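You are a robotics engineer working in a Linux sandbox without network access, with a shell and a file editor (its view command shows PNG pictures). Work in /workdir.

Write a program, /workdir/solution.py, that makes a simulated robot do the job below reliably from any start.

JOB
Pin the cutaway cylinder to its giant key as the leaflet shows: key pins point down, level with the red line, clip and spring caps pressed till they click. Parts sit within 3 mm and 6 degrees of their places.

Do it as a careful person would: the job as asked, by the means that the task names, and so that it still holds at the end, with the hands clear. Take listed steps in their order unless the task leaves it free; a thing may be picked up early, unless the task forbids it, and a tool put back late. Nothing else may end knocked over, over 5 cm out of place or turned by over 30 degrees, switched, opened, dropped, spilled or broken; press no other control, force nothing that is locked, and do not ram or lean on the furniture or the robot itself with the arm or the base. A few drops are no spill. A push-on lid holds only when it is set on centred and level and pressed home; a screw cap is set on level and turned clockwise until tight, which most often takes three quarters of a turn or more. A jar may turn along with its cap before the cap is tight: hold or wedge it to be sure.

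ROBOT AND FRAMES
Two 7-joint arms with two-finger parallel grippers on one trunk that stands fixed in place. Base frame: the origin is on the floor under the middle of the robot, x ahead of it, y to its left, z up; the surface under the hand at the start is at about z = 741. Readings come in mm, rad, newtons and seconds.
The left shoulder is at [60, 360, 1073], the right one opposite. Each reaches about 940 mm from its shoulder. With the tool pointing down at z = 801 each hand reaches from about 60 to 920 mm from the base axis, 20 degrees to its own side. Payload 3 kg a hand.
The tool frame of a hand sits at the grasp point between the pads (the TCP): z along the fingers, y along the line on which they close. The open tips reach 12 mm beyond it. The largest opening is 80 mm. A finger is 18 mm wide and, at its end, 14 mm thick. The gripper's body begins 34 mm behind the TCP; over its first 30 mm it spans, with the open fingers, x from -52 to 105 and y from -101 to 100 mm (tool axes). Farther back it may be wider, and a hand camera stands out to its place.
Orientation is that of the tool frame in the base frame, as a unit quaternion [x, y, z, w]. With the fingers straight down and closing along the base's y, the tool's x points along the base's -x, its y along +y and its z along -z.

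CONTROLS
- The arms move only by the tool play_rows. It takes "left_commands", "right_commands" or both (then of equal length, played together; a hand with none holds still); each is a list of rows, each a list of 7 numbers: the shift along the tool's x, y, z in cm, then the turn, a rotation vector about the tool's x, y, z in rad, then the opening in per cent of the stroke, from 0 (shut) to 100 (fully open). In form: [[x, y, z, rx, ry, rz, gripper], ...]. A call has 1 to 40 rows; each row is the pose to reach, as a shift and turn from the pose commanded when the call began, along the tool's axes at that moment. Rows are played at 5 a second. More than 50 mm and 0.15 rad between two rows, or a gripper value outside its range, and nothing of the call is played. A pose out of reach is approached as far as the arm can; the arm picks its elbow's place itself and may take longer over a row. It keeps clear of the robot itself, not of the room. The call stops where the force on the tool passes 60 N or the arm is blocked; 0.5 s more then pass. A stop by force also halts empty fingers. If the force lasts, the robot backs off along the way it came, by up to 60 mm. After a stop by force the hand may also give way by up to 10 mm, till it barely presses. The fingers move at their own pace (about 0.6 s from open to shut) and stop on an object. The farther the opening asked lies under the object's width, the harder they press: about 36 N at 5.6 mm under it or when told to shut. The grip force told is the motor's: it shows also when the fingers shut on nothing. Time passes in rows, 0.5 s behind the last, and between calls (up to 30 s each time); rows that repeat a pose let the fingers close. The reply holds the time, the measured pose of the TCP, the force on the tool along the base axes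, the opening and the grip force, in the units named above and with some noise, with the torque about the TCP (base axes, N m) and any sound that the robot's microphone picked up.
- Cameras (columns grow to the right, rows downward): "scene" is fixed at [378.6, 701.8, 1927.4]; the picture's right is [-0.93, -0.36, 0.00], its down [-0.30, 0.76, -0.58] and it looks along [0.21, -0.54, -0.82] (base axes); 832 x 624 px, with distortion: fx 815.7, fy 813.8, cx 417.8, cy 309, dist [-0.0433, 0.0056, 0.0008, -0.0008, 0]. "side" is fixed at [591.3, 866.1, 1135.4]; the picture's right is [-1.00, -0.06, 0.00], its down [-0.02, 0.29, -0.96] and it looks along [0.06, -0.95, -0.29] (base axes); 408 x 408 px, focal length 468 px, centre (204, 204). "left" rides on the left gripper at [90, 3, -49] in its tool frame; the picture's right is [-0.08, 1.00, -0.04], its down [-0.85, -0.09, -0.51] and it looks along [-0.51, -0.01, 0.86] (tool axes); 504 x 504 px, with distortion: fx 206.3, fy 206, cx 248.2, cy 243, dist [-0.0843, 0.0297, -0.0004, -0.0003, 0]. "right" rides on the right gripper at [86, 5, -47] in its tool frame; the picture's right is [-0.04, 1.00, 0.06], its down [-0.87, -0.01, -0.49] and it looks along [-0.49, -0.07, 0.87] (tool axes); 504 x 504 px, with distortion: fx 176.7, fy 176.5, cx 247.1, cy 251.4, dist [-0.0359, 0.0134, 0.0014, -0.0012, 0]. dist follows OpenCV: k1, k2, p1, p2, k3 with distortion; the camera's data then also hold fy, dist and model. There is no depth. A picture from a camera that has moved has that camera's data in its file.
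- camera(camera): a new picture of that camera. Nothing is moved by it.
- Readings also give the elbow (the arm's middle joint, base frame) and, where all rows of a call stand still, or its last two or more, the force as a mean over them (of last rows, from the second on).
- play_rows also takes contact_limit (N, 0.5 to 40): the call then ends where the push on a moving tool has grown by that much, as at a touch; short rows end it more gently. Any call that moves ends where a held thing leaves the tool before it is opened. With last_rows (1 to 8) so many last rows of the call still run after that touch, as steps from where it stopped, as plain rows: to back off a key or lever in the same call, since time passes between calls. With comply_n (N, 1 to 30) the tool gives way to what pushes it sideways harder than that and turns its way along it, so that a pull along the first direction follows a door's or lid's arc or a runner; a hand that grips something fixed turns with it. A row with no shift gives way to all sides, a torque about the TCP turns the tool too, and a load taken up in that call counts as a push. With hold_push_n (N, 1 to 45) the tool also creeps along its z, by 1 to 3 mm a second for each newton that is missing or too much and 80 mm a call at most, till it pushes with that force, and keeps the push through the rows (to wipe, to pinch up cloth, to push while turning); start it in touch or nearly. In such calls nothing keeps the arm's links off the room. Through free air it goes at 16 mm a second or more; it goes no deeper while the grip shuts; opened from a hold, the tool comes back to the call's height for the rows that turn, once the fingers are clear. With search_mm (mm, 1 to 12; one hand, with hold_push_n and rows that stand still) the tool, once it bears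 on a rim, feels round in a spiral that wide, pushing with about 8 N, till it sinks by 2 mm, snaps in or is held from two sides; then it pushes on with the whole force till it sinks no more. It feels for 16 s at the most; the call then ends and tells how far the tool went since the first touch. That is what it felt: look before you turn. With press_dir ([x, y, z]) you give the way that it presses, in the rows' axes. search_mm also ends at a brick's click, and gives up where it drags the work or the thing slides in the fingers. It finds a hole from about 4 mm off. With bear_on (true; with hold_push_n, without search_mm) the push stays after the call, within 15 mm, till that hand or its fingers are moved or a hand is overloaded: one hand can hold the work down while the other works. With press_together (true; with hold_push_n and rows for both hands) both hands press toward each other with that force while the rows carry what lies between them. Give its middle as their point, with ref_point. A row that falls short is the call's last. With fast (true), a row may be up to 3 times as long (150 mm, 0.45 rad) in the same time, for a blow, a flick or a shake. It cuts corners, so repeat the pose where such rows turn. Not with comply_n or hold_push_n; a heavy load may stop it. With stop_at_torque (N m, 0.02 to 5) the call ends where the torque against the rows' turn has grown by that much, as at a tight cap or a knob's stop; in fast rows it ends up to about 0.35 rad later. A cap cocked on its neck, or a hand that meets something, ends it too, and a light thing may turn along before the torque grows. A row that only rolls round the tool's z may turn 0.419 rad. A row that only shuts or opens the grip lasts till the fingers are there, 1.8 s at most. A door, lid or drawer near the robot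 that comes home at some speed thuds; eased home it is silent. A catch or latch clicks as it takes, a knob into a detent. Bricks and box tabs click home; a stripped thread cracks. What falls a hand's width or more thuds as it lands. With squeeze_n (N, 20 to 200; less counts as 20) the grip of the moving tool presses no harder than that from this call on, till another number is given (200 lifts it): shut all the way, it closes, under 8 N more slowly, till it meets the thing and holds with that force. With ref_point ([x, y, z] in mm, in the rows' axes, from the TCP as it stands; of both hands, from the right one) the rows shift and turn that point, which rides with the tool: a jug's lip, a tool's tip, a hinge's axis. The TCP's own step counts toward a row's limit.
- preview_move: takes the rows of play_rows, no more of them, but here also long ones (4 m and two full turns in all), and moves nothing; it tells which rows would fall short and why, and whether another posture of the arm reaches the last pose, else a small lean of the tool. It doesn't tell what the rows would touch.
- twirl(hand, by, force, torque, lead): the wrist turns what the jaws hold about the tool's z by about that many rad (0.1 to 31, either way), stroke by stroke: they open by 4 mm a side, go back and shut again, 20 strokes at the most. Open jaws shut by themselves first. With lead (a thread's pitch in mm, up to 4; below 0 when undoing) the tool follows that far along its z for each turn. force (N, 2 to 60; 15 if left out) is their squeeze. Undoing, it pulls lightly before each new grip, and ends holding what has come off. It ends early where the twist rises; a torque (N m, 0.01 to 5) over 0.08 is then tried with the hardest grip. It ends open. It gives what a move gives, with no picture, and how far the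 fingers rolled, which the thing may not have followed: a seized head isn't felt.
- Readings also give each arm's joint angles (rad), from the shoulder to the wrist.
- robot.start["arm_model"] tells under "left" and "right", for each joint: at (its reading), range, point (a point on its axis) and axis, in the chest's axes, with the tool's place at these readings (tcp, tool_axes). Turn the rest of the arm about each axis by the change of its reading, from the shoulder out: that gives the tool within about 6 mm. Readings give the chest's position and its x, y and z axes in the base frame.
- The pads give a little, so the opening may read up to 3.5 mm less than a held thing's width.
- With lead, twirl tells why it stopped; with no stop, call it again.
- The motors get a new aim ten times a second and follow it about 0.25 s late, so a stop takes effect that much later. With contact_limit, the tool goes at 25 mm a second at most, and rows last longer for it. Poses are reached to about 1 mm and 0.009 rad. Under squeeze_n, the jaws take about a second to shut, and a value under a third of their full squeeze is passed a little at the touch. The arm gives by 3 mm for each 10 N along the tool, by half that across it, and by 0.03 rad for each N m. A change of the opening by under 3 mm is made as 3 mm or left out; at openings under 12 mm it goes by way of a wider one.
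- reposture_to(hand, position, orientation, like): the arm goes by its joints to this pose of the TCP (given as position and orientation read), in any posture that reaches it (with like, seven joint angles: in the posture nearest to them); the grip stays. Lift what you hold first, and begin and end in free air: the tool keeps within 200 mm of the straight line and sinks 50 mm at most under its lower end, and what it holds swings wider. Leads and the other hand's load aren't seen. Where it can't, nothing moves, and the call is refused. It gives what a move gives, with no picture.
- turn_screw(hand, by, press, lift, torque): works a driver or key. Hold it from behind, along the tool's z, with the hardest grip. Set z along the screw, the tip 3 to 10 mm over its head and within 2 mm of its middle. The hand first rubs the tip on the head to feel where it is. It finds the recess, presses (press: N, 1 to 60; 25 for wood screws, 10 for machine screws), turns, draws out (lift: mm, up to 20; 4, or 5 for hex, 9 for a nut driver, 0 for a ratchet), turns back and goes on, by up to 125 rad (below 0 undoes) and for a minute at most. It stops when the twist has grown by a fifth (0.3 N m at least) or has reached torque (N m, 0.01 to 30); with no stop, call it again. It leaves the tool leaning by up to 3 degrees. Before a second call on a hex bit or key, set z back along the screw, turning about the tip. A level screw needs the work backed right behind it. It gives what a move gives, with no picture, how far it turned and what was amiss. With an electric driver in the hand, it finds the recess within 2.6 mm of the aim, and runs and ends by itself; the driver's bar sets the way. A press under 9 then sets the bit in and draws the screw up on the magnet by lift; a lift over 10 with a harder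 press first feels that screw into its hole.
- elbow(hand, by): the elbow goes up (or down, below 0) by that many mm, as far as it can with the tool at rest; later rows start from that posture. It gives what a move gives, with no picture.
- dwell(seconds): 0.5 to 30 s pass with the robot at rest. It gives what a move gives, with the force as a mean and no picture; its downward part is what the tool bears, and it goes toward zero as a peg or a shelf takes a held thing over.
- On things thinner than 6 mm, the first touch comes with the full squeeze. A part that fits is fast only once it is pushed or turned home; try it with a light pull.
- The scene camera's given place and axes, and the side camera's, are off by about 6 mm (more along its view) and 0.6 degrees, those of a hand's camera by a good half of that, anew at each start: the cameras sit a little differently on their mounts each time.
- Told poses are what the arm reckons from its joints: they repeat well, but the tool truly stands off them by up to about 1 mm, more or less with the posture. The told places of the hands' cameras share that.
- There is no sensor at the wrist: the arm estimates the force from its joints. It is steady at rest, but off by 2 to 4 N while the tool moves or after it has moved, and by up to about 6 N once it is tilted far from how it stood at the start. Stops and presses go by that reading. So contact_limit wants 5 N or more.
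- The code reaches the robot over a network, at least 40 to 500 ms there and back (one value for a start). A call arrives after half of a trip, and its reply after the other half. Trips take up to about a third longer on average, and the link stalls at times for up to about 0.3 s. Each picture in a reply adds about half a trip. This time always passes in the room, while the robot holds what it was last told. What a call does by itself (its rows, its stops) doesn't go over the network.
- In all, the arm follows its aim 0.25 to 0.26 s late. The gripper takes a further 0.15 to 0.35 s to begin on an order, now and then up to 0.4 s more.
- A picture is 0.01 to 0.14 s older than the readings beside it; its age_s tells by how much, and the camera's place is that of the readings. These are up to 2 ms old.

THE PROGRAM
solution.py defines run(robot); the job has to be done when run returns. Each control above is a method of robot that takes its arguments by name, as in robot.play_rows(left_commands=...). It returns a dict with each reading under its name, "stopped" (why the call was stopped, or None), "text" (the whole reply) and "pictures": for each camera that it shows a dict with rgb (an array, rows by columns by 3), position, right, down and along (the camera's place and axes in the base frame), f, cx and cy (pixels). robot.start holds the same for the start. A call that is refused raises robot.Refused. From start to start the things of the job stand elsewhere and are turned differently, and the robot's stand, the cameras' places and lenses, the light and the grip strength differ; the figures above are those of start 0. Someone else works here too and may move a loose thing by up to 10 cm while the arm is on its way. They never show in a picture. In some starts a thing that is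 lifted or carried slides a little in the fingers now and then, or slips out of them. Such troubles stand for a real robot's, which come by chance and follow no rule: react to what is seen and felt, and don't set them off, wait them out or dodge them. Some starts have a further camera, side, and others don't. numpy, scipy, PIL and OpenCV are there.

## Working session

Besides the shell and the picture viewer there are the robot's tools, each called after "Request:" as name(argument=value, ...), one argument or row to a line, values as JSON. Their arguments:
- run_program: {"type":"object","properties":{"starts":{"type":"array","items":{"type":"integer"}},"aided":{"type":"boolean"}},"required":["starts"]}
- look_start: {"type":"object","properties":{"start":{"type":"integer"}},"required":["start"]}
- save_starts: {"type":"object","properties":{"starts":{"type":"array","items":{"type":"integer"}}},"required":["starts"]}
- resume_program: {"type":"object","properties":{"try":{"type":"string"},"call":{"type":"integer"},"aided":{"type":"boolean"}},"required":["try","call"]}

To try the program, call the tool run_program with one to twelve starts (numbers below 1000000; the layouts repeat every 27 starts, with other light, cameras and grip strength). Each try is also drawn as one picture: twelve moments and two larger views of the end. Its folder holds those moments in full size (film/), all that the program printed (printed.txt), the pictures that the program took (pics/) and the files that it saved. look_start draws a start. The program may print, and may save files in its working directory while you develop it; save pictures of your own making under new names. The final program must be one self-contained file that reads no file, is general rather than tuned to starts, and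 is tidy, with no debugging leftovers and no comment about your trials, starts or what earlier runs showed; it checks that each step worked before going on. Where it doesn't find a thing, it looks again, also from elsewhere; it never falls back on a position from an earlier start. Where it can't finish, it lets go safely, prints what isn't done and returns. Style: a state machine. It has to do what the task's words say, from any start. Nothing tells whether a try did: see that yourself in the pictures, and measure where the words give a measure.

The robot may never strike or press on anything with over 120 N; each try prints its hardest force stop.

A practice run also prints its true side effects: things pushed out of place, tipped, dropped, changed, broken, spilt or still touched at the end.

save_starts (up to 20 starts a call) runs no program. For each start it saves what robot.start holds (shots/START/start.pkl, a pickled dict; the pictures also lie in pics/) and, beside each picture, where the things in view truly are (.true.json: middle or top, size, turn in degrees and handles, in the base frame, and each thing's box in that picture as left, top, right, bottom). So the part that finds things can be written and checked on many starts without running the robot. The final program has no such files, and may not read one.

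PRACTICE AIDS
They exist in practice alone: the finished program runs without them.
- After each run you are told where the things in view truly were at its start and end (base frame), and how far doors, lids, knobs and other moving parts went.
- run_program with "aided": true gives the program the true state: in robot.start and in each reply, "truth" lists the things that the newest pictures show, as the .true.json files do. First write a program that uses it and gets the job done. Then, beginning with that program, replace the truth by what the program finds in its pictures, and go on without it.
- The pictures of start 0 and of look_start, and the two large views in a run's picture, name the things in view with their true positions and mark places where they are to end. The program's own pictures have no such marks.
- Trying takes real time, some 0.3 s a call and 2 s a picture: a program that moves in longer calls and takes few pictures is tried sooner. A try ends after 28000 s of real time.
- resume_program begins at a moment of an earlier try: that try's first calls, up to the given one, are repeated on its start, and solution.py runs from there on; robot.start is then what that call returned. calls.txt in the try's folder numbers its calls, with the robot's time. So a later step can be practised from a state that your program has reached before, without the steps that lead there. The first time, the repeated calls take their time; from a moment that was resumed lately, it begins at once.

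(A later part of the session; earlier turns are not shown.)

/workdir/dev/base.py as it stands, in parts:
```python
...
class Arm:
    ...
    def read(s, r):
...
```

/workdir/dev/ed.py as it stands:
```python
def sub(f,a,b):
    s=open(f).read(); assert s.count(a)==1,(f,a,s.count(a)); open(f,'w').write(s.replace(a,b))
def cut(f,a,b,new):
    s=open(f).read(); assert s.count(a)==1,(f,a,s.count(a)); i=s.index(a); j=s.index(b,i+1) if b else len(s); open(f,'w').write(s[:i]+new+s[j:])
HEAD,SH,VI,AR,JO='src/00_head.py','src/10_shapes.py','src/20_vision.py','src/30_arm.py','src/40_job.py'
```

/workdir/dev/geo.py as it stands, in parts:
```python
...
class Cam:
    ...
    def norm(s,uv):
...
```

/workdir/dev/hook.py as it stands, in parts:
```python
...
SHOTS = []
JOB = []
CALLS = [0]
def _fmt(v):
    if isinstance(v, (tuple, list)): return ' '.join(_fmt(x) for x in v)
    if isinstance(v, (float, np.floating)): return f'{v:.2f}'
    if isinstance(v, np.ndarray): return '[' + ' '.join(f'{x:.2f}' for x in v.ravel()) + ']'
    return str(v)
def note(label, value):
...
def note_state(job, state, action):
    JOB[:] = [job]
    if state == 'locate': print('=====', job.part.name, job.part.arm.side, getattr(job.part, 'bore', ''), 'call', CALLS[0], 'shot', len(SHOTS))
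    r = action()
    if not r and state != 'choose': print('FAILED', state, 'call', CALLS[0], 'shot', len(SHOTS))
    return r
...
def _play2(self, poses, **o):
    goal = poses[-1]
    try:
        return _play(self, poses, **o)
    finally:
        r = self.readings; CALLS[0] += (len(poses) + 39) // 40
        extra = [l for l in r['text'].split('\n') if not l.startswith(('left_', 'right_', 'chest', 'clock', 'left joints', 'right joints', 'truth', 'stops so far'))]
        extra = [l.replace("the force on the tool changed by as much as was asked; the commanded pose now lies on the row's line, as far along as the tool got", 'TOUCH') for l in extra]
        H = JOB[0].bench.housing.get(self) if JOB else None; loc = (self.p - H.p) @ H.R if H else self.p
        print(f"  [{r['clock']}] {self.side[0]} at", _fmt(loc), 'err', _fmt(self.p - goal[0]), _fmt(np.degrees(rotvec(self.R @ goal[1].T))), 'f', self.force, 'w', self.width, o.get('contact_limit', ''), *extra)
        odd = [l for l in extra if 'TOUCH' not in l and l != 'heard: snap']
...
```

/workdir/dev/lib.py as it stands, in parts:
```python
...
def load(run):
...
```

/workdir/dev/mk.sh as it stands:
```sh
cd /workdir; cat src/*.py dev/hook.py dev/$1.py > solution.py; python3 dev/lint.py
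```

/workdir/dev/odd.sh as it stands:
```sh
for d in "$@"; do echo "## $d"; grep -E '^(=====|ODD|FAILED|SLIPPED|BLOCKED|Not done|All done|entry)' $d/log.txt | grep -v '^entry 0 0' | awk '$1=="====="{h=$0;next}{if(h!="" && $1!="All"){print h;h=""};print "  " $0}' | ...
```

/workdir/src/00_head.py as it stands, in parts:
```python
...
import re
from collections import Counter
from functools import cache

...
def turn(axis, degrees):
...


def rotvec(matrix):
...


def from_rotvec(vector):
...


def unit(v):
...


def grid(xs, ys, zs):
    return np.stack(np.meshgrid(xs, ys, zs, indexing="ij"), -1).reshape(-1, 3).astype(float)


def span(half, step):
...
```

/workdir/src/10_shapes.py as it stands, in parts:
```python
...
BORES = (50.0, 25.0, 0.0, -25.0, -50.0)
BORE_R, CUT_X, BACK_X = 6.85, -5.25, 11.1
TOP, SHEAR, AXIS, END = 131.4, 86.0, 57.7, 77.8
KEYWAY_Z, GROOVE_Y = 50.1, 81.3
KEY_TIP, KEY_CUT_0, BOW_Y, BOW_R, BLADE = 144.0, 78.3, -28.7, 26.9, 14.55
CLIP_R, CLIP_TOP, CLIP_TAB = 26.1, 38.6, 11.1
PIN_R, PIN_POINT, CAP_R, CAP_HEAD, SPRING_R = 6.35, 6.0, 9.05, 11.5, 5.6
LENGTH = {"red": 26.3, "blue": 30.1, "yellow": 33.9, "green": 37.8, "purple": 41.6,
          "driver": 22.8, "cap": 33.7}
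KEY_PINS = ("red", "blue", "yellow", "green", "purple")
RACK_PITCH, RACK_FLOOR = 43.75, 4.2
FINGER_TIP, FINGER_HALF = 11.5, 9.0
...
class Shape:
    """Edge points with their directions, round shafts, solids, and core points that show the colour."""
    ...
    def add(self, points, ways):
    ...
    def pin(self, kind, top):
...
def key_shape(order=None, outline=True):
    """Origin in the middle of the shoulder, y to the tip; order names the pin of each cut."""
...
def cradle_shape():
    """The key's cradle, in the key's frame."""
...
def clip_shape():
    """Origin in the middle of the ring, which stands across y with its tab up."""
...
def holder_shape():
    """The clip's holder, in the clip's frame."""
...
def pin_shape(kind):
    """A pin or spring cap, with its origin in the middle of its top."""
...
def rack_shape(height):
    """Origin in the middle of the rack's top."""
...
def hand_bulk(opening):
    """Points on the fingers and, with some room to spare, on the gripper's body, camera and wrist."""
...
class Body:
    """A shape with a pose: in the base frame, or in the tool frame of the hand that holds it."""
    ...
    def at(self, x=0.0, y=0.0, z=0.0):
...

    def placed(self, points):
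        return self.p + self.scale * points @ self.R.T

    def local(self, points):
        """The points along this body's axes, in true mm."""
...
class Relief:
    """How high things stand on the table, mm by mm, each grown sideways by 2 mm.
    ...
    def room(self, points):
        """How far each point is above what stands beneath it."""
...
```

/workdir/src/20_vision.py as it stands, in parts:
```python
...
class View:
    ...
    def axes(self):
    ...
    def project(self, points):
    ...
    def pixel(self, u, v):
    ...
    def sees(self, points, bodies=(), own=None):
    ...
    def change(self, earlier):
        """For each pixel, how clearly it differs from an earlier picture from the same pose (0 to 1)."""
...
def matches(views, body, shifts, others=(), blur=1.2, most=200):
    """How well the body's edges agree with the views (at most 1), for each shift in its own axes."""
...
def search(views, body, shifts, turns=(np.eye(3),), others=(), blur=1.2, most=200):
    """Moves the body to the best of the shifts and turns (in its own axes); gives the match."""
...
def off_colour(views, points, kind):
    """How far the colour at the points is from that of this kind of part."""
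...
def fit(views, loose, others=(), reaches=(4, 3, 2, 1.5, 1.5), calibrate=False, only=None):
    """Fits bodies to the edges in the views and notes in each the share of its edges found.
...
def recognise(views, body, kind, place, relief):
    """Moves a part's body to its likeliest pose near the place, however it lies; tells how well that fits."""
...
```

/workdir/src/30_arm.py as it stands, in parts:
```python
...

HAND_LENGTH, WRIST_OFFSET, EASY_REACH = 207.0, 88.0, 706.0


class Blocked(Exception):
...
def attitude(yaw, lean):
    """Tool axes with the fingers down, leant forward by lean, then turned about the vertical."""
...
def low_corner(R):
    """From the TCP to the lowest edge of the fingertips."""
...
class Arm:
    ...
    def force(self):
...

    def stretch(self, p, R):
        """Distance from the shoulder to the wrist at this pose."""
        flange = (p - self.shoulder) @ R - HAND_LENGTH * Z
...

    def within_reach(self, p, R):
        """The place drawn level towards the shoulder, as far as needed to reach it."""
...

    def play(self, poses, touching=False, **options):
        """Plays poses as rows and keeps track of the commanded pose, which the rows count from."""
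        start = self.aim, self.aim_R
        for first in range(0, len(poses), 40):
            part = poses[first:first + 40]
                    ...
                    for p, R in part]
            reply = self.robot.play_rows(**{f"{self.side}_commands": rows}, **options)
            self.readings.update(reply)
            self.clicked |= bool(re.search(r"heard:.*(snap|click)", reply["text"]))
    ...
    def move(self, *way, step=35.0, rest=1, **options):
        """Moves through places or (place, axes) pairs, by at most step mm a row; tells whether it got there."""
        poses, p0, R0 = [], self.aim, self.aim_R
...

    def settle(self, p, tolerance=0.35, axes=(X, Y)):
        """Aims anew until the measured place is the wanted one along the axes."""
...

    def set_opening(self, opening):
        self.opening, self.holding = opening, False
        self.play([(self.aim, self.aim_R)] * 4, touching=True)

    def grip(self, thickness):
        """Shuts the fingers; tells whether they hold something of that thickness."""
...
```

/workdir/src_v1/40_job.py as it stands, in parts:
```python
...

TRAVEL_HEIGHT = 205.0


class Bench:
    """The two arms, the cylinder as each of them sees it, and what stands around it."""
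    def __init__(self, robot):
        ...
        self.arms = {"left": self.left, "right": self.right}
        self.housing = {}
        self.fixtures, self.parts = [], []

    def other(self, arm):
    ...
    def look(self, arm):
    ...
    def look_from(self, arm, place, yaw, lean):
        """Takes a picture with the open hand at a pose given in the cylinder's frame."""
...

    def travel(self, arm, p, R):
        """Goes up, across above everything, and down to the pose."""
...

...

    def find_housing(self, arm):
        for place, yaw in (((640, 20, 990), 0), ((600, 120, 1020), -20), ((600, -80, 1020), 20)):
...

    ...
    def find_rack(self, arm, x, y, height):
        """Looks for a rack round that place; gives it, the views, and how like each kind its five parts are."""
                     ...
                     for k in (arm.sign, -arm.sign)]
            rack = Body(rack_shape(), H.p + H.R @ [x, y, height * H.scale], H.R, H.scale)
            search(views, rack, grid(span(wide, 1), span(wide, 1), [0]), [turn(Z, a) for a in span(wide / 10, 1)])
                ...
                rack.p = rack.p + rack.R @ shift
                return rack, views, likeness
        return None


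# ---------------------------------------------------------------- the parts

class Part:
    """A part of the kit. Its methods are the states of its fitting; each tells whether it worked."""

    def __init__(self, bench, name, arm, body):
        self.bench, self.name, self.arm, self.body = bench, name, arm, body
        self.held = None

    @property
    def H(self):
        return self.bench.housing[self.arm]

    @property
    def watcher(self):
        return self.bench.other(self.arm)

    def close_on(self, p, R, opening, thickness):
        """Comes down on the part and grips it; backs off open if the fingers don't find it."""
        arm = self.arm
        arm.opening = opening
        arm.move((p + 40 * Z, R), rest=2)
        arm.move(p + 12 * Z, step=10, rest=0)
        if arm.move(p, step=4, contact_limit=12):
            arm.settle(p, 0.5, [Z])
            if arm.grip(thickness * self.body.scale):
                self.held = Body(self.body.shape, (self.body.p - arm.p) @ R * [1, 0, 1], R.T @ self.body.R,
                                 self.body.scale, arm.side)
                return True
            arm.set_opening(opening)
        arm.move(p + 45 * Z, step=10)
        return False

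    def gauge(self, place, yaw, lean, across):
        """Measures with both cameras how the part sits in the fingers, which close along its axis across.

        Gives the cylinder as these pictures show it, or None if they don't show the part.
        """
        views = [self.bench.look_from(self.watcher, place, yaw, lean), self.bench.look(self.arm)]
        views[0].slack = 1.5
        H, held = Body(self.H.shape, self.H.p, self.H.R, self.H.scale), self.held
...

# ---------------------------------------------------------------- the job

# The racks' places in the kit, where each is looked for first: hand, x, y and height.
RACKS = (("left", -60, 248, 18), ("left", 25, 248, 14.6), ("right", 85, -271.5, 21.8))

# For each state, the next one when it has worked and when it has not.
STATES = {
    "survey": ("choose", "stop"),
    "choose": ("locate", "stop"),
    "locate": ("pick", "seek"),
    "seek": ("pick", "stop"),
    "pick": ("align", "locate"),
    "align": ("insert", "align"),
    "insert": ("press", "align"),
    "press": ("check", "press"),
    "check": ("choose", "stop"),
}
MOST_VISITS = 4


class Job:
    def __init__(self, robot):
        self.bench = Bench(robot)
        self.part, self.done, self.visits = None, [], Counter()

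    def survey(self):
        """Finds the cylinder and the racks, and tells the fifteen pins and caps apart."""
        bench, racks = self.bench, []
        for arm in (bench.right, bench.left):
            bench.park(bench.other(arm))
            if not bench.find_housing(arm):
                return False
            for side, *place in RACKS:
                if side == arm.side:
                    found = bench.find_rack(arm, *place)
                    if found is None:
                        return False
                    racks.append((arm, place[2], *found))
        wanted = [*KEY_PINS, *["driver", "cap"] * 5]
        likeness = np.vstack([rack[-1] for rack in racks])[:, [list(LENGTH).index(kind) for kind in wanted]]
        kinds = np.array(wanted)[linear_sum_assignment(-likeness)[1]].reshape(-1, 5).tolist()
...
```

View /workdir/v/m.png

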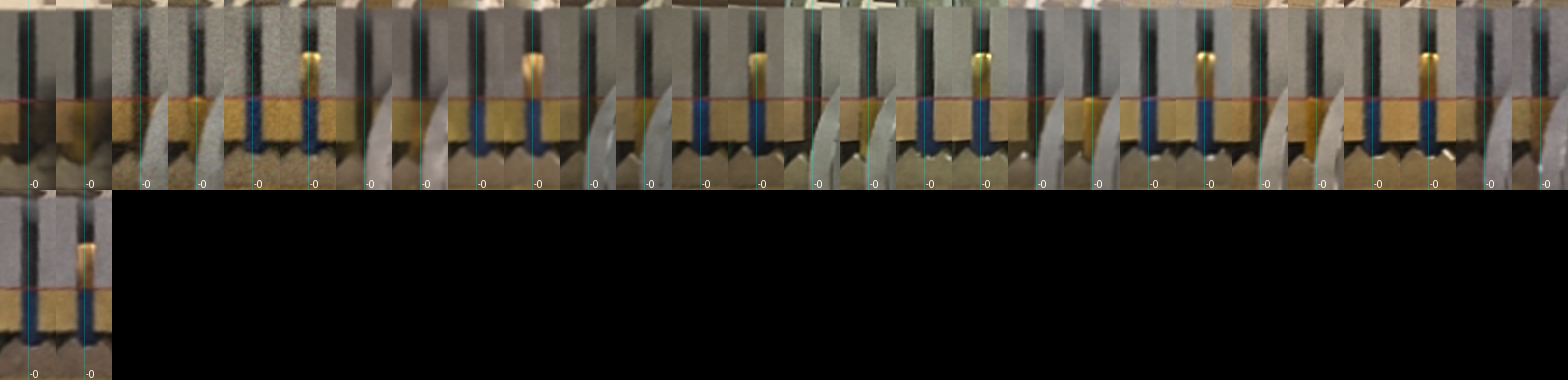

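```bash
cd /workdir && python3 - <<'E'
exec(open('/workdir/dev/ed.py').read())
sub(HEAD,'''def grid(xs''','''def bearing(v):
    return np.degrees(np.arctan2(v[1], v[0]))


def grid(xs''')
sub(HEAD,"from collections import Counter\n","from collections import Counter, namedtuple\nfrom contextlib import suppress\n")
sub(AR,"HAND_LENGTH, WRIST_OFFSET, EASY_REACH = 207.0, 88.0, 706.0","HAND_LENGTH, WRIST_OFFSET, EASY_REACH = 207.0, 88.0, 706.0\nARM_BALL = 65 * unit(grid(*[span(4, 1)] * 2, [-4, -2, 0]))\nROWS_A_CALL = 24")
cut(AR,"    def stretch(self","    def within_reach",'''    def heading(self, R):
        """The hand's turn about the vertical, counted within the range of the last joint."""
        return self.sign * ((self.sign * (bearing(R[:, 1]) - 90) + 240) % 360 - 240)

    def wrist(self, p, R):
        flange = (p - self.shoulder) @ R - HAND_LENGTH * Z
        return self.shoulder + R @ (flange - WRIST_OFFSET * unit(flange * [1, 1, 0]))

    def stretch(self, p, R):
        return np.linalg.norm(self.wrist(p, R) - self.shoulder)

    def can_reach(self, p, R):
        twist = self.sign * (self.heading(R) - bearing(p - self.shoulder))
        return self.stretch(p, R) < EASY_REACH and -195 < twist < 105

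    def bulk(self, p, R, opening):
        """Points on the hand and the forearm at this pose."""
        wrist = self.wrist(p, R)
        forearm = [wrist + share * (self.shoulder - wrist) + ARM_BALL for share in (0, 0.1, 0.2)]
        return np.vstack([p + hand_bulk(round(opening)) @ R.T, *forearm])

''')
sub(AR,'''    def play(self, poses''','''    def path(self, way, step):
        """Poses through the way's places or (place, axes) pairs, at most step mm apart."""
        poses, p0, R0, R = [], self.aim, self.aim_R, self.attitude
        for goal in way:
            p, R = goal if isinstance(goal, tuple) else (goal, R)
            twist = self.heading(R) - self.heading(R0)
            swing = rotvec(R0.T @ turn(Z, -twist) @ R)
            n = int(max(np.linalg.norm(p - p0) / step, np.linalg.norm([*swing, np.radians(twist)]) / 0.115)) + 1
            poses += [(p0 + (p - p0) * t, turn(Z, twist * t) @ R0 @ from_rotvec(swing * t))
                      for t in np.arange(1, n + 1) / n]
            p0, R0 = p, R
        return poses

    def rows(self, poses):
        return {f"{self.side}_commands": [
            np.r_[(p - self.aim) @ self.aim_R / 10, rotvec(self.aim_R.T @ R), self.opening / 0.8].tolist()
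            for p, R in poses]}

    def can_follow(self, *way):
        poses = self.path(way, 45)
        return "short" not in note_text(self.robot.preview_move(**self.rows(poses[::-(len(poses) // 40 + 1)][::-1])))["text"]

    def play(self, poses''')
cut(AR,"        for first in range(0, len(poses), 40):","            self.readings.update",'''        for first in range(0, len(poses), ROWS_A_CALL):
            part = poses[first:first + ROWS_A_CALL]
            reply = self.robot.play_rows(**self.rows(part), **options)
''')
cut(AR,'''        """Moves through places or''',"    def settle",'''        """Moves along the way; tells whether the hand got to its end."""
        poses = self.path(way, step)
        goal, self.attitude = poses[-1]
        self.play(poses + poses[-1:] * rest, **options)
        return np.linalg.norm(self.p - goal) < 2.5

''')
sub(AR,"self.opening, self.holding = opening, False","self.opening, self.holding = min(opening, 80), False")
cut(AR,"    def grip(self",None,'''    def grip(self, least, most):
        """Shuts the fingers; tells whether they hold something of a thickness in that range."""
        self.set_opening(0)
        self.holding = max(least - 4.5, 2) < self.width < most + 1.5
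        return self.holding
''')

sub(JO,"TRAVEL_HEIGHT = 205.0\n\n\n","")
sub(JO,"self.housing = {}\n","self.housing, self.first_overview = {}, {}\n")
cut(JO,"    def travel(self","    def find_housing",'''    def way(self, arm, p, R, load=None):
        """Up, across just above the cylinder, and down to the pose."""
        points = hand_bulk(80) if load is None else np.vstack([hand_bulk(80), load.placed(load.shape.skin(4))])
        hang = -min((points @ axes[2]).min() for axes in (arm.aim_R, R))
        height = max(self.housing[arm].at(z=TOP + CAP_HEAD + 10)[2] + hang, p[2])
        if np.linalg.norm((p - arm.aim)[:2]) < 6 and np.linalg.norm(rotvec(R.T @ arm.aim_R)) < 0.06:
            height = max(arm.aim[2], p[2])
        return np.r_[arm.aim[:2], max(height, arm.aim[2])], (np.r_[p[:2], height], R), p

    def travel(self, arm, p, R, load=None):
        up, across, down = self.way(arm, p, R, load)
        arm.move(up, across, step=28)
        if not arm.move(down, step=5, contact_limit=14):
            arm.move(across, step=10)
            raise Blocked

    def rise(self, arm):
        arm.move(np.r_[arm.aim[:2], max(arm.aim[2], 960)])

    def park(self, arm):
        place = np.array([560.0, arm.sign * 360, 990])
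        if np.linalg.norm(arm.p - place) > 10:
            self.rise(arm)
            arm.move((place, attitude(0, 15)), step=45)

''')
sub(JO,"Body(rack_shape(), ","Body(rack_shape(height), ")
cut(JO,"                return rack, views, likeness\n",None,'''                return rack, views, likeness
        return None

    def overview(self, arm):
        self.park(self.other(arm))
        self.rise(arm)
        return [self.look_from(arm, (x, arm.sign * y, 230), arm.sign * yaw, 0)
                for x, y, yaw in ((70, 210, -90), (-60, 40, 0), (-60, 270, 0))]

    def changes(self, arm, part):
        """Places where something coloured like the part has turned up, each with how clearly it has."""
        relief = part.relief(arm, leaflet=400)
        points = relief.frame.placed(grid(np.arange(-225, 260, 3), span(560, 3), [0]))
        points += np.outer(7 - relief.room(points), Z)
        explained = [part.first, *(b for q in self.parts if q.done for b in (q.first, q.body))]
        explained = np.vstack([body.placed(body.shape.skin(2)) for body in explained])
        total, count = np.zeros((2, len(points)))
        for view, earlier in zip(self.overview(arm), self.first_overview[arm]):
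            open_to_doubt = np.ones(view.valid.shape, np.float32)
            open_to_doubt[view.pixel(*view.project(explained).T)] = 0
            signs = (0.1 + view.change(earlier)) * (0.15 + view.likeness(part.kind))
            signs = cv2.GaussianBlur(signs * cv2.erode(open_to_doubt, None, iterations=2), (0, 0), 3)
            seen = view.sees(points, relief.bodies)
            total += seen * np.sqrt(view.read(signs, points))
            count += seen
        scores = total / (count + 0.7)
        for _ in range(4):
            best = scores.argmax()
            if scores[best] > 0.3:
                yield points[best], scores[best]
            scores[np.linalg.norm(points - points[best], axis=1) < 25] = 0
''')
open('src/50_parts.py','w').write('''

# ---------------------------------------------------------------- the parts

# body is the part with its axes turned as the fingers will hold it.
Grip = namedtuple("Grip", "p R opening widths body merit", defaults=[0.0])
Find = namedtuple("Find", "score arm body")


class Part:
    """A part of the kit. Its methods named in STATES are the steps of its fitting; each tells whether it worked."""

    def __init__(self, bench, kind, name, arm, body):
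        self.bench, self.kind, self.name, self.arm, self.body = bench, kind, name, arm, body
        self.first = body.moved()
        self.grip = self.held = None
        self.misses, self.done = [], False

    @property
    def H(self):
        return self.bench.housing[self.arm]

    @property
    def watcher(self):
        return self.bench.other(self.arm)

    def relief(self, arm, leaflet):
        """What stands round the part; the leaflet is behind the racks, and no nearer than x = leaflet."""
        others = [part.body for part in self.bench.parts if part is not self]
        return Relief(self.bench.housing[arm], [*self.bench.fixtures, *others], max(leaflet, 138))

    def seek(self):
        """Looks closely where the part last was, then wherever the table's pictures have changed."""
        finds, last = [], self.body.placed(self.body.shape.core).mean(0)
        changes = [self.bench.changes(arm, self) for arm in (self.arm, self.watcher)]
        for place, clearness in itertools.chain([(last, 0.5)], *changes):
            find = self.inspect(place)
            missed = sum(np.linalg.norm(grip.body.p - find.body.p) < 4 for grip in self.misses)
            finds.append(find._replace(score=find.score + 0.2 * (clearness - 0.5) - 0.05 * missed))
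            note("inspect", (self.H.local(place), clearness, find.score, self.H.local(find.body.at(*self.middle)), find.body.R[:, 2] @ self.H.R))
            if finds[-1].score > 0.52:
                break
        best = max(finds, key=lambda find: find.score)
        _, self.arm, self.body = best
        return best.score > 0.33

    def inspect(self, place):
        """Looks at the place from three sides with the nearer hand, and fits the part there."""
        bench = self.bench
        x, y, _ = self.H.local(place)
        arm = self.arm if y * self.arm.sign > -70 else self.watcher
        bench.park(bench.other(arm))
        relief, poses, views = self.relief(arm, x + 15), [], []
        outward = np.cross(unit((place - arm.shoulder) * [1, 1, 0]), Z)
        for heading in range(-150, 61, 30):
            for lean in range(0, 31, 6):
                R = turn(outward, lean) @ attitude(arm.sign * heading, 0)
                p = place + R @ [-25, 0, -50]
                p = p + Z * max(0, 15 - relief.room(arm.bulk(p, R, 80)).min())
                if arm.can_reach(p, R):
                    sight = np.linspace(place + 4 * Z, p + R @ [88, 4, -48], 40)[3:]
                    poses.append((relief.room(sight).min() > 0, p, R))
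                    break
        poses = [pose for pose in poses if pose[0]] or poses
        for i in sorted({0, len(poses) // 2, len(poses) - 1} if poses else ()):
            with suppress(Blocked):
                arm.opening = 80
                bench.travel(arm, *poses[i][1:])
                views.append(bench.look(arm))
        body = self.body.moved()
        return Find(recognise(views, body, self.kind, place, relief) if len(views) > 1 else 0.0, arm, body)

    def choose_grip(self, grips):
        """Takes the best grip that the arm can get to, shunning those that have failed."""
        def merit(grip):
            return grip.merit - 3 * sum(np.linalg.norm(rotvec(grip.R.T @ miss.R)) < 0.3
                                        and np.linalg.norm(grip.p - miss.p) < 15 for miss in self.misses)

        grips = sorted(grips, key=merit, reverse=True)
        while grips:
            self.grip = grip = grips[0]
            note("grip", (len(grips), self.H.local(grip.p), self.arm.heading(grip.R) - self.H.yaw, np.degrees(np.arcsin(-grip.R[2, 0])), grip.opening, grip.merit))
            if self.arm.can_follow(*self.bench.way(self.arm, grip.p, grip.R)):
                return True
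            grips = [other for other in grips if np.linalg.norm(rotvec(other.R.T @ grip.R)) > 0.04]
        return False

    def plan(self):
        """Chooses a grip from which the part can go straight to its place."""
        arm, grips = self.arm, []
        relief = self.relief(arm, self.H.local(self.body.p)[0] + 15)
        for body, p, R, lean, least_contact in self.holds():
            if R[2, 2] > -0.63 or not arm.can_reach(p, R):
                continue
            for spare, margin in ((11, 4), (6, 0)):
                opening = self.thickness + spare
                raised = p + Z * max(0, 0.3 - relief.room(arm.bulk(p, R, opening + margin)).min())
                line = (body.placed(np.outer(np.arange(*self.grip_length, 0.25), Z)) - raised) @ R
                contact = 0.25 * np.sum((abs(line[:, 0]) < FINGER_HALF) & (line[:, 2] < FINGER_TIP))
                if contact >= least_contact:
                    merit = contact + margin / 2 - 0.12 * lean - 0.01 * abs(arm.heading(R) - self.H.yaw)
                    grips.append(Grip(raised, R, opening, (self.thickness,) * 2, body, merit))
        return self.choose_grip(grips)

    def gather(self):
        """Takes hold of the part in whatever way there is room for, to lay it down in the open."""
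        arm, body, grips = self.arm, self.body, []
        middle, axis = body.at(*self.middle), body.R[:, 2]
        relief, skin = self.relief(arm, self.H.local(middle)[0] + 15), body.placed(body.shape.skin(1)) - middle
        for heading, ahead in itertools.product(bearing(axis) + np.arange(0, 360, 15), (0, -4, 4)):
            forward, side, _ = turn(Z, heading).T
            band = skin[abs(skin @ forward - ahead) < FINGER_HALF + 1]
            low, high = (band @ side).min(), (band @ side).max()
            touch = middle[2] + min(band[abs(band @ side - end) < 1, 2].mean() for end in (low, high))
            skew = np.interp(np.degrees(np.arcsin(min(abs(axis @ side), 1))), (0, 30, 45, 75, 90), (0, 1.2, 3, 3, 1.2))
            tip = middle + ahead * forward + (low + high) / 2 * side - 8 * Z
            for lean, spare in itertools.product((-50, -40, -28, -15, 0, 12, 20, 26), (14, 8)):
                R, opening = attitude(heading, lean), min(high - low + spare, 80)
                p = tip - R @ [FINGER_HALF * np.clip(lean / 30, -1, 1), 0, FINGER_TIP]
                if arm.can_reach(p, R):
                    p = p + Z * max(0, 0.3 - relief.room(arm.bulk(p, R, opening)).min())
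                    depth = touch - (p + low_corner(R))[2]
                    if depth > 1.5:
                        merit = min(depth, 5) - skew - abs(lean) * (0.03 + 0.01 * abs(ahead)) - 0.2 * abs(ahead) + spare / 6
                        grips.append(Grip(p, R, opening, (2 * PIN_R, opening - 4), body, merit))
        return self.choose_grip(grips) and self.pick()

    def close_on(self):
        """Comes down on the part and grips it; backs off open if the fingers don't find it."""
        arm, (p, R, opening, widths, self.body, _) = self.arm, self.grip
        self.misses.append(self.grip)
        arm.opening = opening
        self.bench.travel(arm, p + 25 * Z, R)
        arm.settle(p + 25 * Z, 0.8)
        if arm.move(p, step=4, contact_limit=12):
            arm.settle(p, 0.5, [Z])
            if arm.grip(*np.multiply(widths, self.body.scale)):
                self.held = Body(self.body.shape, (self.body.p - arm.p) @ R * [1, 0, 1], R.T @ self.body.R,
                                 self.body.scale, arm.side)
                self.misses.pop()
                return True
            arm.set_opening(opening)
        arm.move(p + 45 * Z, step=10)
        return False

    def pick(self):
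        if not self.close_on():
            return False
        self.arm.move(self.grip.p + 36 * Z, step=7, rest=0)
        return True

    def lay_down(self):
        """Lays the part on the free table before the cylinder, turned so that its top can be gripped."""
        arm, H = self.arm, self.H
        axis = arm.aim_R @ self.held.R[:, 2]
        heading = arm.heading(turn(Z, -arm.sign * 165 - bearing(axis)) @ arm.aim_R)
        lean = np.degrees(np.arcsin(-arm.aim_R[2, 0]))
        if axis[2] < -0.75:
            lean = -45 if lean > -15 else 20
        R = attitude(arm.sign * np.clip(arm.sign * heading, -200, 60), lean)
        p = H.at(-150, arm.sign * 20) - low_corner(R)
        self.bench.park(self.watcher)
        self.bench.travel(arm, p + 60 * Z, R, self.held)
        arm.move(p, step=4, contact_limit=7)
        self.body = self.body.moved(arm.p + R @ self.held.p, R @ self.held.R)
        arm.set_opening(arm.width + 6)
        arm.set_opening(arm.width + 10)
        arm.move(arm.aim + 45 * Z, step=8)
        return True

    def gauge(self, place, yaw, lean):
        """Measures with both cameras how the part sits in the fingers, where it may have slid.

        Gives the cylinder as these pictures show it, or None if they don't show the part.
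        """
        placed = [part.body for part in self.bench.parts if part is not self]
        across = np.round(abs(self.held.R[1]))
        freedom = (*(1.5 - 1.4 * across), *(0.05 + 2 * across))
        for aside in ((0, 0, 0), (-15, -20 * self.arm.sign, 15)):
            views = [self.bench.look_from(self.watcher, np.add(place, aside), yaw, lean), self.bench.look(self.arm)]
            views[0].slack = 1.5
            slid, fits = self.held.moved(), []
            search(views, slid, grid(*(span(9 - 9 * a, 1) for a in across)),
                   [turn(across, a) for a in span(15, 1.5)], [self.H])
            for held in (self.held.moved(), slid):
                fits.append((held, self.H.moved()))
                fit(views, {held: freedom, fits[-1][1]: (0.4, 0.4, 0.4, 0, 0, 0.1)}, placed)
            held, H = fits[int(slid.support > fits[0][0].support + 0.1)]
            note("gauge", (fits[0][0].support, slid.support, self.H.local(H.p), self.held.local(held.p), np.degrees(rotvec(self.held.R.T @ held.R))))
            if held.support > 0.33:
                self.held = held
                return H
        return None

    def review(self):
        """Tells whether the part left the fingers right over its place, so that it may be in."""
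        return np.linalg.norm((self.arm.p + self.arm.R @ self.held.p - self.seat())[:2]) < 6

    def push_home(self, top, R):
        """Presses with the shut fingertips till the part clicks; top is where its top belongs."""
        arm, home = self.arm, top - low_corner(R)
        arm.opening = 0
        for _ in range(2):
            arm.move((np.r_[home[:2], arm.aim[2]], R), home + 14 * Z, step=15, rest=2)
            arm.move(home + 5 * Z, step=3, contact_limit=10)
            for _ in range(6):
                arm.move(arm.aim - 7 * Z + arm.force * [0.15, 0.15, 0], step=1, rest=2, touching=True)
                if (arm.clicked and arm.force[2] > 12) or arm.force[2] > 46 or arm.p[2] < home[2] - 4:
                    break
            proud = note("proud", (arm.p[2] - home[2], arm.force))[0]
            arm.move(home + 25 * Z, step=10)
            if arm.clicked and abs(proud) < 2.8:
                return True
        return False

    def press(self):
        return True


class Clip(Part):
    HOME = (111, 220, 30.6)
    thickness, middle, grip_length = 2 * CLIP_TAB, (0, 0, 0), (CLIP_TOP - 14, CLIP_TOP)

    def __init__(self, bench):
        H = bench.housing[bench.left]
        super().__init__(bench, "clip", "clip", bench.left, Body(clip_shape(), H.p + H.R @ self.HOME, H.R, H.scale))
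        self.holder = Body(holder_shape(), self.body.p, H.R, H.scale)
        bench.fixtures.append(self.holder)

    @property
    def by_faces(self):
        return abs(self.held.R[1, 1]) > 0.7

    def seat(self):
        return self.H.at(0, GROOVE_Y, AXIS)

    def locate(self):
        self.bench.park(self.watcher)
        clip, poses = self.body, (((80, 190, 125), 10, 20), ((80, 255, 115), -50, 30))
        views = [self.bench.look_from(self.arm, *pose) for pose in poses]
        score = search(views, clip, grid(span(10, 1), span(10, 1), span(4, 1)), others=[self.holder])
        fit(views, {clip: (3, 3, 3, 0.3, 2, 0.3)}, [self.holder])
        note("clip", (score, clip.support, self.H.local(clip.p)))
        if score < 0.35 or clip.support < 0.4:
            return False
        self.holder.p = self.first.p = clip.p
        R = attitude(clip.yaw, 30)
        self.grip = Grip(clip.at(-8.2, 0, 22.0) - R @ FAR_CORNER, R, 24, (5.2, 5.2), clip)
        return True

    def holds(self):
        """Grips across the tab's edges, with the fingers no farther through than its face."""
        for half_turn, lean in itertools.product((0, 180), range(21, 48, 2)):
            body = self.body.moved(R=self.body.R @ turn(Z, half_turn))
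            R = body.R @ attitude(-90, lean)
            if self.arm is self.bench.left and abs(R[2, 1]) < 0.2:
                yield body, body.at(0, -3.4, CLIP_TOP - 7) - R @ FAR_CORNER, R, lean, 1.0

    def pose(self, y, height, yaw=0):
        R = turn(Z, yaw) @ self.H.R @ self.held.R.T
        return self.H.at(0, y, AXIS + height) - R @ self.held.p, R

    def align(self):
        self.bench.travel(self.arm, *self.pose(GROOVE_Y, 112, -60 if self.by_faces else 30), self.held)
        seen = self.gauge((-120, GROOVE_Y - 65, 135), 30, 33)
        self.bench.park(self.watcher)
        return seen is not None

    def insert(self):
        arm = self.arm
        arm.clicked = False
        p, R = self.pose(GROOVE_Y, 0)
        if self.by_faces:
            # The inner finger has to pass in front of the cylinder's cut face.
            overlap = self.H.local(p + R @ FAR_CORNER)[0] - CUT_X + 1.5
            self.held.p = self.held.p + max(0, overlap) * self.held.R @ X
        arm.move(self.pose(GROOVE_Y + 5, 112), self.pose(GROOVE_Y + 4, 70), step=15)
        for aside in (0.2, 0.9, -0.5, 1.6, -1.2, 2.3, -1.9):
            if not arm.move(self.pose(GROOVE_Y + 3, 50), self.pose(GROOVE_Y + aside, 46), step=5, contact_limit=10):
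                continue
            arm.settle(self.pose(GROOVE_Y + aside, 46)[0], axes=[Y])
            arm.move(self.pose(GROOVE_Y + aside, 22), step=3, contact_limit=6)
            if note("clip height", arm.p[2] - p[2]) < 32:
                arm.set_opening(arm.width + 12)
                arm.move(arm.aim - 40 * arm.R @ Z)
                return True
        arm.move(self.pose(GROOVE_Y + 5, 112), step=10)
        return False

    def press(self):
        R = attitude(self.H.yaw - 90, 15)
        home = self.H.at(0, END + 1.2, AXIS + CLIP_TOP) - R @ FAR_CORNER
        self.body = self.body.moved(self.seat(), self.H.R)
        self.arm.opening = 0
        self.arm.move((home + 42 * Z + 15 * self.H.R @ Y, R))
        return self.push_home(home + low_corner(R), R)

    def check(self):
        self.arm.move(self.arm.aim + 25 * self.H.R @ Y)
        view = self.bench.look_from(self.arm, (-15, 135, 125), -75, 22)
        fit([view], {self.body: (1, 0.1, 1, 0, 5, 0)}, [self.H])
        note("clip seat", (self.body.support, self.H.local(self.body.p), np.degrees(rotvec(self.H.R.T @ self.body.R))))
        return self.body.support > 0.35


class Key(Part):
    HOME = (-80, -314, 35.6)

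    def __init__(self, bench):
        H = bench.housing[bench.right]
        super().__init__(bench, "key", "key", bench.right, Body(key_shape(), H.p + H.R @ self.HOME, H.R, H.scale))
        self.cradle = Body(cradle_shape(), self.body.p, H.R, H.scale)
        bench.fixtures.append(self.cradle)
        self.cuts = None

    def seat(self):
        return self.H.at(0, -END, KEYWAY_Z)

    def measure(self, views, freedom):
        """Fits the key near its supposed pose, and reads from its cuts which pin goes where."""
        key, others = self.body, [self.cradle, self.H]
        score = search(views, key, grid(span(10, 1), span(10, 1), span(4, 1)), others=others)
        fit(views, {key: (3, 3, 3, *freedom)}, others)
        note("key", (score, key.support, self.H.local(key.p), np.degrees(rotvec(self.H.R.T @ key.R))))
        if score < 0.3 or key.support < 0.45:
            return False
        if self.cuts is None:
            near = grid([0], span(1, 0.5), span(1, 0.5))
            scores = {cuts: matches(views, Body(key_shape(cuts, outline=False), key.p, key.R, key.scale), near).max()
                      for cuts in itertools.permutations(KEY_PINS)}
            self.cuts = max(scores, key=scores.get)
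            note("cuts", (self.cuts, sorted(scores.values())[-2:]))
            key.shape = key_shape(self.cuts)
        return True

    def locate(self):
        self.bench.park(self.watcher)
        poses = ((-75, -250, 130), 0, 8), ((-130, -250, 80), 0, 38), ((-90, -320, 110), 15, 15)
        if not self.measure([self.bench.look_from(self.arm, *pose) for pose in poses], (1, 0.3, 0.5)):
            return False
        self.cradle.p = self.first.p = self.body.p
        return self.plan()

    def seek(self):
        """Looks for the key standing in its cradle, on the table or in the keyway."""
        H, finds = self.H, []
        self.bench.park(self.watcher)
        self.bench.rise(self.arm)
        poses = ((-40, -230, 160), 0, 8), ((-110, -230, 120), 0, 30), ((-20, -320, 140), 60, 20)
        views = [self.bench.look_from(self.arm, *pose) for pose in poses]
        for (height, pitch), yaw in itertools.product(((self.HOME[2], 0), (25, -4), (KEYWAY_Z, 0)), span(16, 2)):
            key = self.body.moved(H.at(-40, -240, height), H.R @ turn(Z, yaw) @ turn(X, pitch))
            shifts = grid(span(120, 2.5), span(160, 4), [0]) @ H.R.T @ key.R
            finds.append(Find(search(views, key, shifts, blur=1.6, most=70), self.arm, key))
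        self.body = max(finds, key=lambda find: find.score).body
        return self.measure(views, (3, 1, 2))

    def plan(self):
        key = self.body
        self.grip = Grip(key.at(0, -35, 4), attitude(key.yaw + 90, 30 + np.degrees(key.R[2, 1])), 30, (5, 5), key)
        return True

    def pick(self):
        if not self.close_on():
            return False
        if not self.entered():
            self.arm.move(self.grip.p + (self.H.at(z=72) - self.body.p) * Z, step=7)
        return True

    def pose(self, depth, aside=0.0, up=0.0):
        R = self.H.R @ self.held.R.T
        return self.H.at(aside, depth - END - KEY_TIP, KEYWAY_Z + up) - R @ self.held.p, R

    def offset(self):
        """How far the key is aside of the keyway, into it, and above it."""
        return (self.arm.p - self.pose(0)[0]) @ self.H.R / self.H.scale

    def entered(self):
        aside, depth, up = self.offset()
        return depth > 5 and np.hypot(aside, up) < 10

    def align(self):
        if self.entered():
            return True
        aside, depth, _ = self.offset()
        self.arm.move(self.pose(min(depth, -14), aside, 22), self.pose(-14, 0, 22), self.pose(-14, 0, 5), step=20)
        seen = self.gauge((-105, -100, 115), -22, 32)
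        self.bench.park(self.watcher)
        return seen is not None

    def insert(self):
        arm = self.arm
        for aside in (0, 0.7, -0.7, 1.4, -1.4, 2.1, -2.1, 2.8, -2.8):
            if not self.entered():
                arm.move(self.pose(-4, aside), step=4)
                arm.settle(self.pose(-4, aside)[0], axes=(X, Z))
                arm.move(self.pose(9, aside), step=1.5, contact_limit=7)
        if not self.entered():
            return False
        for depth, limit in ((max(self.offset()[1], 70), 12), (KEY_TIP + 6, 12), (KEY_TIP + 6, 25), (KEY_TIP + 8, 40)):
            arm.move(self.pose(depth), step=5, contact_limit=limit)
            if note("key depth", self.offset()[1]) > KEY_TIP - 1.8:
                arm.set_opening(24)
                arm.move(arm.aim - 60 * arm.R @ Z, step=15)
                return True
        arm.move(self.pose(-14), step=8)
        return False

    def check(self):
        view = self.bench.look_from(self.arm, (-60, -100, 135), 10, 25)
        self.body = key = self.body.moved(self.seat(), self.H.R)
        search([view], key, grid([0], np.arange(-12, 2, 0.5), span(1, 0.5)), others=[self.H])
        fit([view], {key: (0.1, 2, 1, 1, 0, 0)}, [self.H])
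        note("key seat", (key.support, key.local(self.seat())))
        return key.support > 0.3 and key.local(self.seat())[1] < 2.5


class Pin(Part):
    """A key pin or a driver pin."""

    FEELERS = ((0, 0), (-1, 0), (0, -1), (0, 1), (1, 0), (-1, 1), (1, -1), (1, 1), (-1, -1), (-2, 0), (2, 0))
    thickness, finger_gap = 2 * PIN_R, 1.5

    def __init__(self, bench, kind, arm, body, rack):
        name = {"cap": "spring cap", "driver": "driver pin"}.get(kind, f"{kind} key pin")
        super().__init__(bench, kind, name, arm, body)
        self.rack, self.length, self.point = rack, LENGTH[kind], PIN_POINT * (kind in KEY_PINS)
        shank = CAP_HEAD if kind == "cap" else self.length - self.point
        self.middle, self.grip_length = (0, 0, -shank / 2), (-shank, -0.5)
        self.bore = self.mouth = None

    def seat(self):
        return self.H.at(0, self.bore, SHEAR + self.length * (self.kind == "driver"))

    def locate(self):
        self.bench.park(self.watcher)
        if not self.plan():
            return False
        self.arm.opening = 50
        self.bench.travel(self.arm, self.grip.p + 55 * Z, self.grip.R)
        near = grid(span(2, 0.5), span(2, 0.5), [0])
        return note("there", matches([self.bench.look(self.arm)], self.body, near, [self.rack]).max()) > 0.3

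    def holds(self):
        """Grips across the top end, with every lean to the pin at which the hand reaches the bore."""
        arm, body = self.arm, self.body
        axis, upright = body.R[:, 2], body.R[2, 2] > 0.98
        if upright:
            yaws = (0, 13, -13, 35, 50, 60, 70, 90, -35, -60)
            bodies = [body.moved(R=turn(Z, self.H.yaw - arm.sign * yaw)) for yaw in yaws]
        else:
            side = unit(np.cross(Z, axis) + 1e-6 * Y)
            bodies = [body.moved(R=np.c_[np.cross(y, axis), y, axis]) for y in (side, -side)]
            if self.kind == "driver":
                bodies += [b.moved(b.at(z=-self.length), b.R @ turn(Y, 180)) for b in bodies]
        for body, lean in itertools.product(bodies, range(3, 48, 2)):
            if arm.can_reach(self.H.at(0, self.bore, TOP + 12), attitude(self.H.yaw - arm.sign * 60, lean - 3)):
                depth = min(self.length - self.point - 11, 14, -self.grip_length[0]) + lean / 15
                p = body.p - body.R[:, 2] * (depth + low_corner(attitude(0, lean))[2])
                yield body, p, body.R @ attitude(0, lean), lean, 1.0 if upright else 4.0

    def pose(self, height, aside=(0, 0)):
        """The hand's pose that holds the part upright with its lower end this high over the bore."""
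        steep = self.held.R[2, 2] < -0.8
        upright = turn(Z, self.H.yaw - self.arm.sign * (60 if steep else 52))
        R = upright @ self.held.R.T
        return self.mouth + upright @ [*aside, height] - R @ self.held.at(z=-self.length), R

    def watching(self):
        return (-104, self.bore - self.arm.sign * 60, 125), self.arm.sign * 30, 35

    def align(self):
        self.mouth = self.H.at(0, self.bore, TOP)
        self.bench.travel(self.arm, *self.pose(18), self.held)
        seen = self.gauge(*self.watching())
        if seen:
            self.mouth = seen.at(0, self.bore, TOP)
        return seen is not None and self.held.R[2, 2] < -0.55

    def insert(self):
        arm = self.arm
        arm.clicked = False
        level, R = self.pose(0)
        deepest = self.mouth[2] + self.finger_gap - (level + low_corner(R))[2]
        entry = max(-5 - self.point, deepest)
        for aside in self.FEELERS:
            arm.move(self.pose(2, aside), step=5)
            arm.settle(self.pose(2, aside)[0])
            arm.move(self.pose(entry, aside), step=1.5, contact_limit=10)
            if note("entry", (aside, (arm.p - level) @ R @ self.held.R))[1][2] < entry + 2.2:
                arm.move(self.pose(deepest, aside), step=4, contact_limit=12)
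                note("deep", (arm.p[2] - level[2], deepest))
                self.body = self.body.moved(self.mouth + 14 * Z, self.H.R)
                arm.set_opening(arm.width + 7)
                arm.move(arm.aim + 30 * Z, step=10)
                return True
        return False

    def check(self):
        """In the bore's slot, the pin's colour has to end at the height where its top belongs."""
        top = self.bench.housing[self.watcher].placed(self.H.local(self.seat()) / self.H.scale)
        below, above = (top + grid([-6], span(1.5, 1.5), side * np.arange(2.5, 7)) @ self.H.R.T for side in (-1, 1))
        place, yaw, lean = self.watching()
        for back in (0, 25):
            views = [self.bench.look_from(self.watcher, place - back * X, yaw, lean)]
            if note("colour", off_colour(views, above, self.kind) - off_colour(views, below, self.kind)) > 0.03:
                self.body = self.body.moved(self.seat(), self.H.R)
                return True
        return False


class Cap(Pin):
    thickness, finger_gap = 2 * CAP_R, 5.5

    def seat(self):
        return self.H.at(0, self.bore, TOP + CAP_HEAD)

    def press(self):
        for lean in range(5, 40):
            R = attitude(self.H.yaw - self.arm.sign * 60, lean)
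            if self.arm.can_reach(self.seat() - low_corner(R) - 30 * Z, R):
                break
        return self.push_home(self.seat(), R)

    def check(self):
        self.body = self.body.moved(self.seat(), self.H.R)
        view = self.bench.look_from(self.watcher, *self.watching())
        return note("cap seat", matches([view], self.body, grid(*[span(2.5, 0.5)] * 3), [self.H]).max()) > 0.15
''')
open('src/60_job.py','w').write('''

# ---------------------------------------------------------------- the job

# The racks' places in the kit, where each is looked for first: hand, x, y and height.
RACKS = (("left", -60, 248, 18), ("left", 25, 248, 14.6), ("right", 85, -271.5, 21.8))

# For each state, the next one: when it has worked, when it has not, and when the part has slipped out.
STATES = {
    "survey": ("choose", "survey", None),
    "choose": ("locate", "stop", None),
    "locate": ("pick", "seek", None),
    "pick": ("align", "seek", "seek"),
    "align": ("insert", "lay_down", "review"),
    "insert": ("press", "align", "review"),
    "press": ("check", "seek", None),
    "check": ("choose", "seek", None),
    "review": ("press", "seek", None),
    "seek": ("plan", "stop", None),
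    "plan": ("pick", "gather", None),
    "gather": ("lay_down", "seek", "seek"),
    "lay_down": ("seek", "lay_down", "seek"),
}
MOST_VISITS = 8


class Job:
    def __init__(self, robot):
        self.bench, self.refused = Bench(robot), robot.Refused
        self.part = self.key = None
        self.visits = Counter()

    def survey(self):
        """Finds the cylinder and the racks, and tells the fifteen pins and caps apart."""
        bench, racks = self.bench, []
        for arm in (bench.right, bench.left):
            bench.park(bench.other(arm))
            if not bench.find_housing(arm):
                return False
            for side, *place in RACKS:
                if side == arm.side:
                    found = bench.find_rack(arm, *place)
                    if found is None:
                        return False
                    racks.append((arm, place[2], *found))
            bench.first_overview[arm] = bench.overview(arm)
        wanted = [*KEY_PINS, *["driver", "cap"] * 5]
        likeness = np.vstack([rack[-1] for rack in racks])[:, [list(LENGTH).index(kind) for kind in wanted]]
        kinds = np.array(wanted)[linear_sum_assignment(-likeness)[1]].reshape(-1, 5).tolist()
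        pins = []
        for (arm, height, rack, views, _), row in zip(racks, kinds):
            filled = Body(Shape(1.5), rack.p, rack.R, rack.scale)
            tops = [np.array([0, (i - 2) * RACK_PITCH, RACK_FLOOR - height + LENGTH[k]]) for i, k in enumerate(row)]
            for kind, top in zip(row, tops):
                filled.shape.pin(kind, top)
            fit(views, {filled: (2, 2, 0.3, 0, 0, 0.5)}, [rack])
            rack.p, rack.R = filled.p, filled.R
            note("rack", (row, filled.support, bench.housing[arm].local(rack.p), rack.yaw - bench.housing[arm].yaw))
            bench.fixtures.append(rack)
            for kind, top in zip(row, tops):
                body = Body(pin_shape(kind), rack.at(*top), rack.R, rack.scale)
                pins.append((Cap if kind == "cap" else Pin)(bench, kind, arm, body, rack))
        self.key = Key(bench)
        bench.parts = [Clip(bench), self.key, *sorted(pins, key=lambda pin: {"driver": 1, "cap": 2}.get(pin.kind, 0))]
        return True

    def choose(self):
        """Takes the next part in the leaflet's order; False once all are in."""
        if self.part:
            self.part.done = True
        self.visits.clear()
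        self.part = part = next((part for part in self.bench.parts if not part.done), None)
        if isinstance(part, Pin):
            if part.kind in KEY_PINS:
                part.bore = BORES[self.key.cuts.index(part.kind)]
            else:
                taken = [other.bore for other in self.bench.parts if other.kind == part.kind]
                part.bore = max((y for y in BORES if y not in taken), key=lambda y: y * part.arm.sign)
        return part is not None

    def step(self, state):
        """Carries out a state and gives the next one."""
        worked, failed, slipped = STATES[state]
        if state == "seek" and self.part.arm.holding:
            return "lay_down"
        action = getattr(self if state in ("survey", "choose") else self.part, state)
        try:
            return worked if note_state(self, state, action) else failed
        except (Blocked, self.refused):
            return failed
        except Slipped:
            return slipped

    def run(self):
        state = "survey"
        while state != "stop" and self.visits[state] < MOST_VISITS:
            self.visits[state] += 1
            state = self.step(state)
        self.finish()

    def finish(self):
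        """Lets go of what is still held, takes the hands clear, and reports."""
        if self.part and self.part.arm.holding:
            self.step("lay_down")
        for arm in sorted(self.bench.arms.values(), key=lambda arm: arm.p[0]):
            with suppress(Blocked, Slipped, self.refused):
                self.bench.park(arm)
        missing = [part.name for part in self.bench.parts if not part.done]
        if not self.bench.parts:
            print("Nothing is done: the cylinder and its racks were not found.")
        elif missing:
            print("Not done: " + ", ".join(missing) + ".")
        else:
            print("All done.")
''')
sub(SH,"    def placed(self, points):",'''    def moved(self, p=None, R=None):
        """A copy, with another place or other axes if given."""
        return Body(self.shape, self.p if p is None else p, self.R if R is None else R, self.scale, self.hand)

    def placed(self, points):''')
sub(AR,"ROWS_A_CALL = 24","FAR_CORNER = np.array([-FINGER_HALF, 0, FINGER_TIP])\nROWS_A_CALL = 24")
sub('dev/hook.py',"    r = action()\n","""    if state in ('seek', 'gather', 'lay_down', 'review'): print('STATE', state, 'call', CALLS[0], 'shot', len(SHOTS))
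    STATE[0] = state
    try: r = action()
    except Exception as e:
        print(type(e).__name__.upper(), state, e, 'call', CALLS[0]); raise
""")
sub('dev/hook.py',"CALLS = [0]\n","CALLS = [0]\nSTATE = ['']\ndef note_text(r):\n    print('  preview', {k: v for k, v in r.items() if k != 'pictures'}); CALLS[0] += 1; return r\n")
sub('dev/hook.py',"(len(poses) + 39) // 40","(len(poses) + 23) // 24")
E
mv src/40_job.py src/40_bench.py; sed -i 's/ODD|FAILED|SLIPPED|BLOCKED/ODD|FAILED|SLIPPED|BLOCKED|REFUSED|STATE|DROP|inspect/' dev/odd.sh; sh dev/mk.sh full; grep -h -i "preview" -A3 runs/00[1-6]*/printed.txt | cut -c1-300 | head -8; grep -n "preview" dev/e*.py dev/base.py | cut -c1-200
```

```text
(no output)
```

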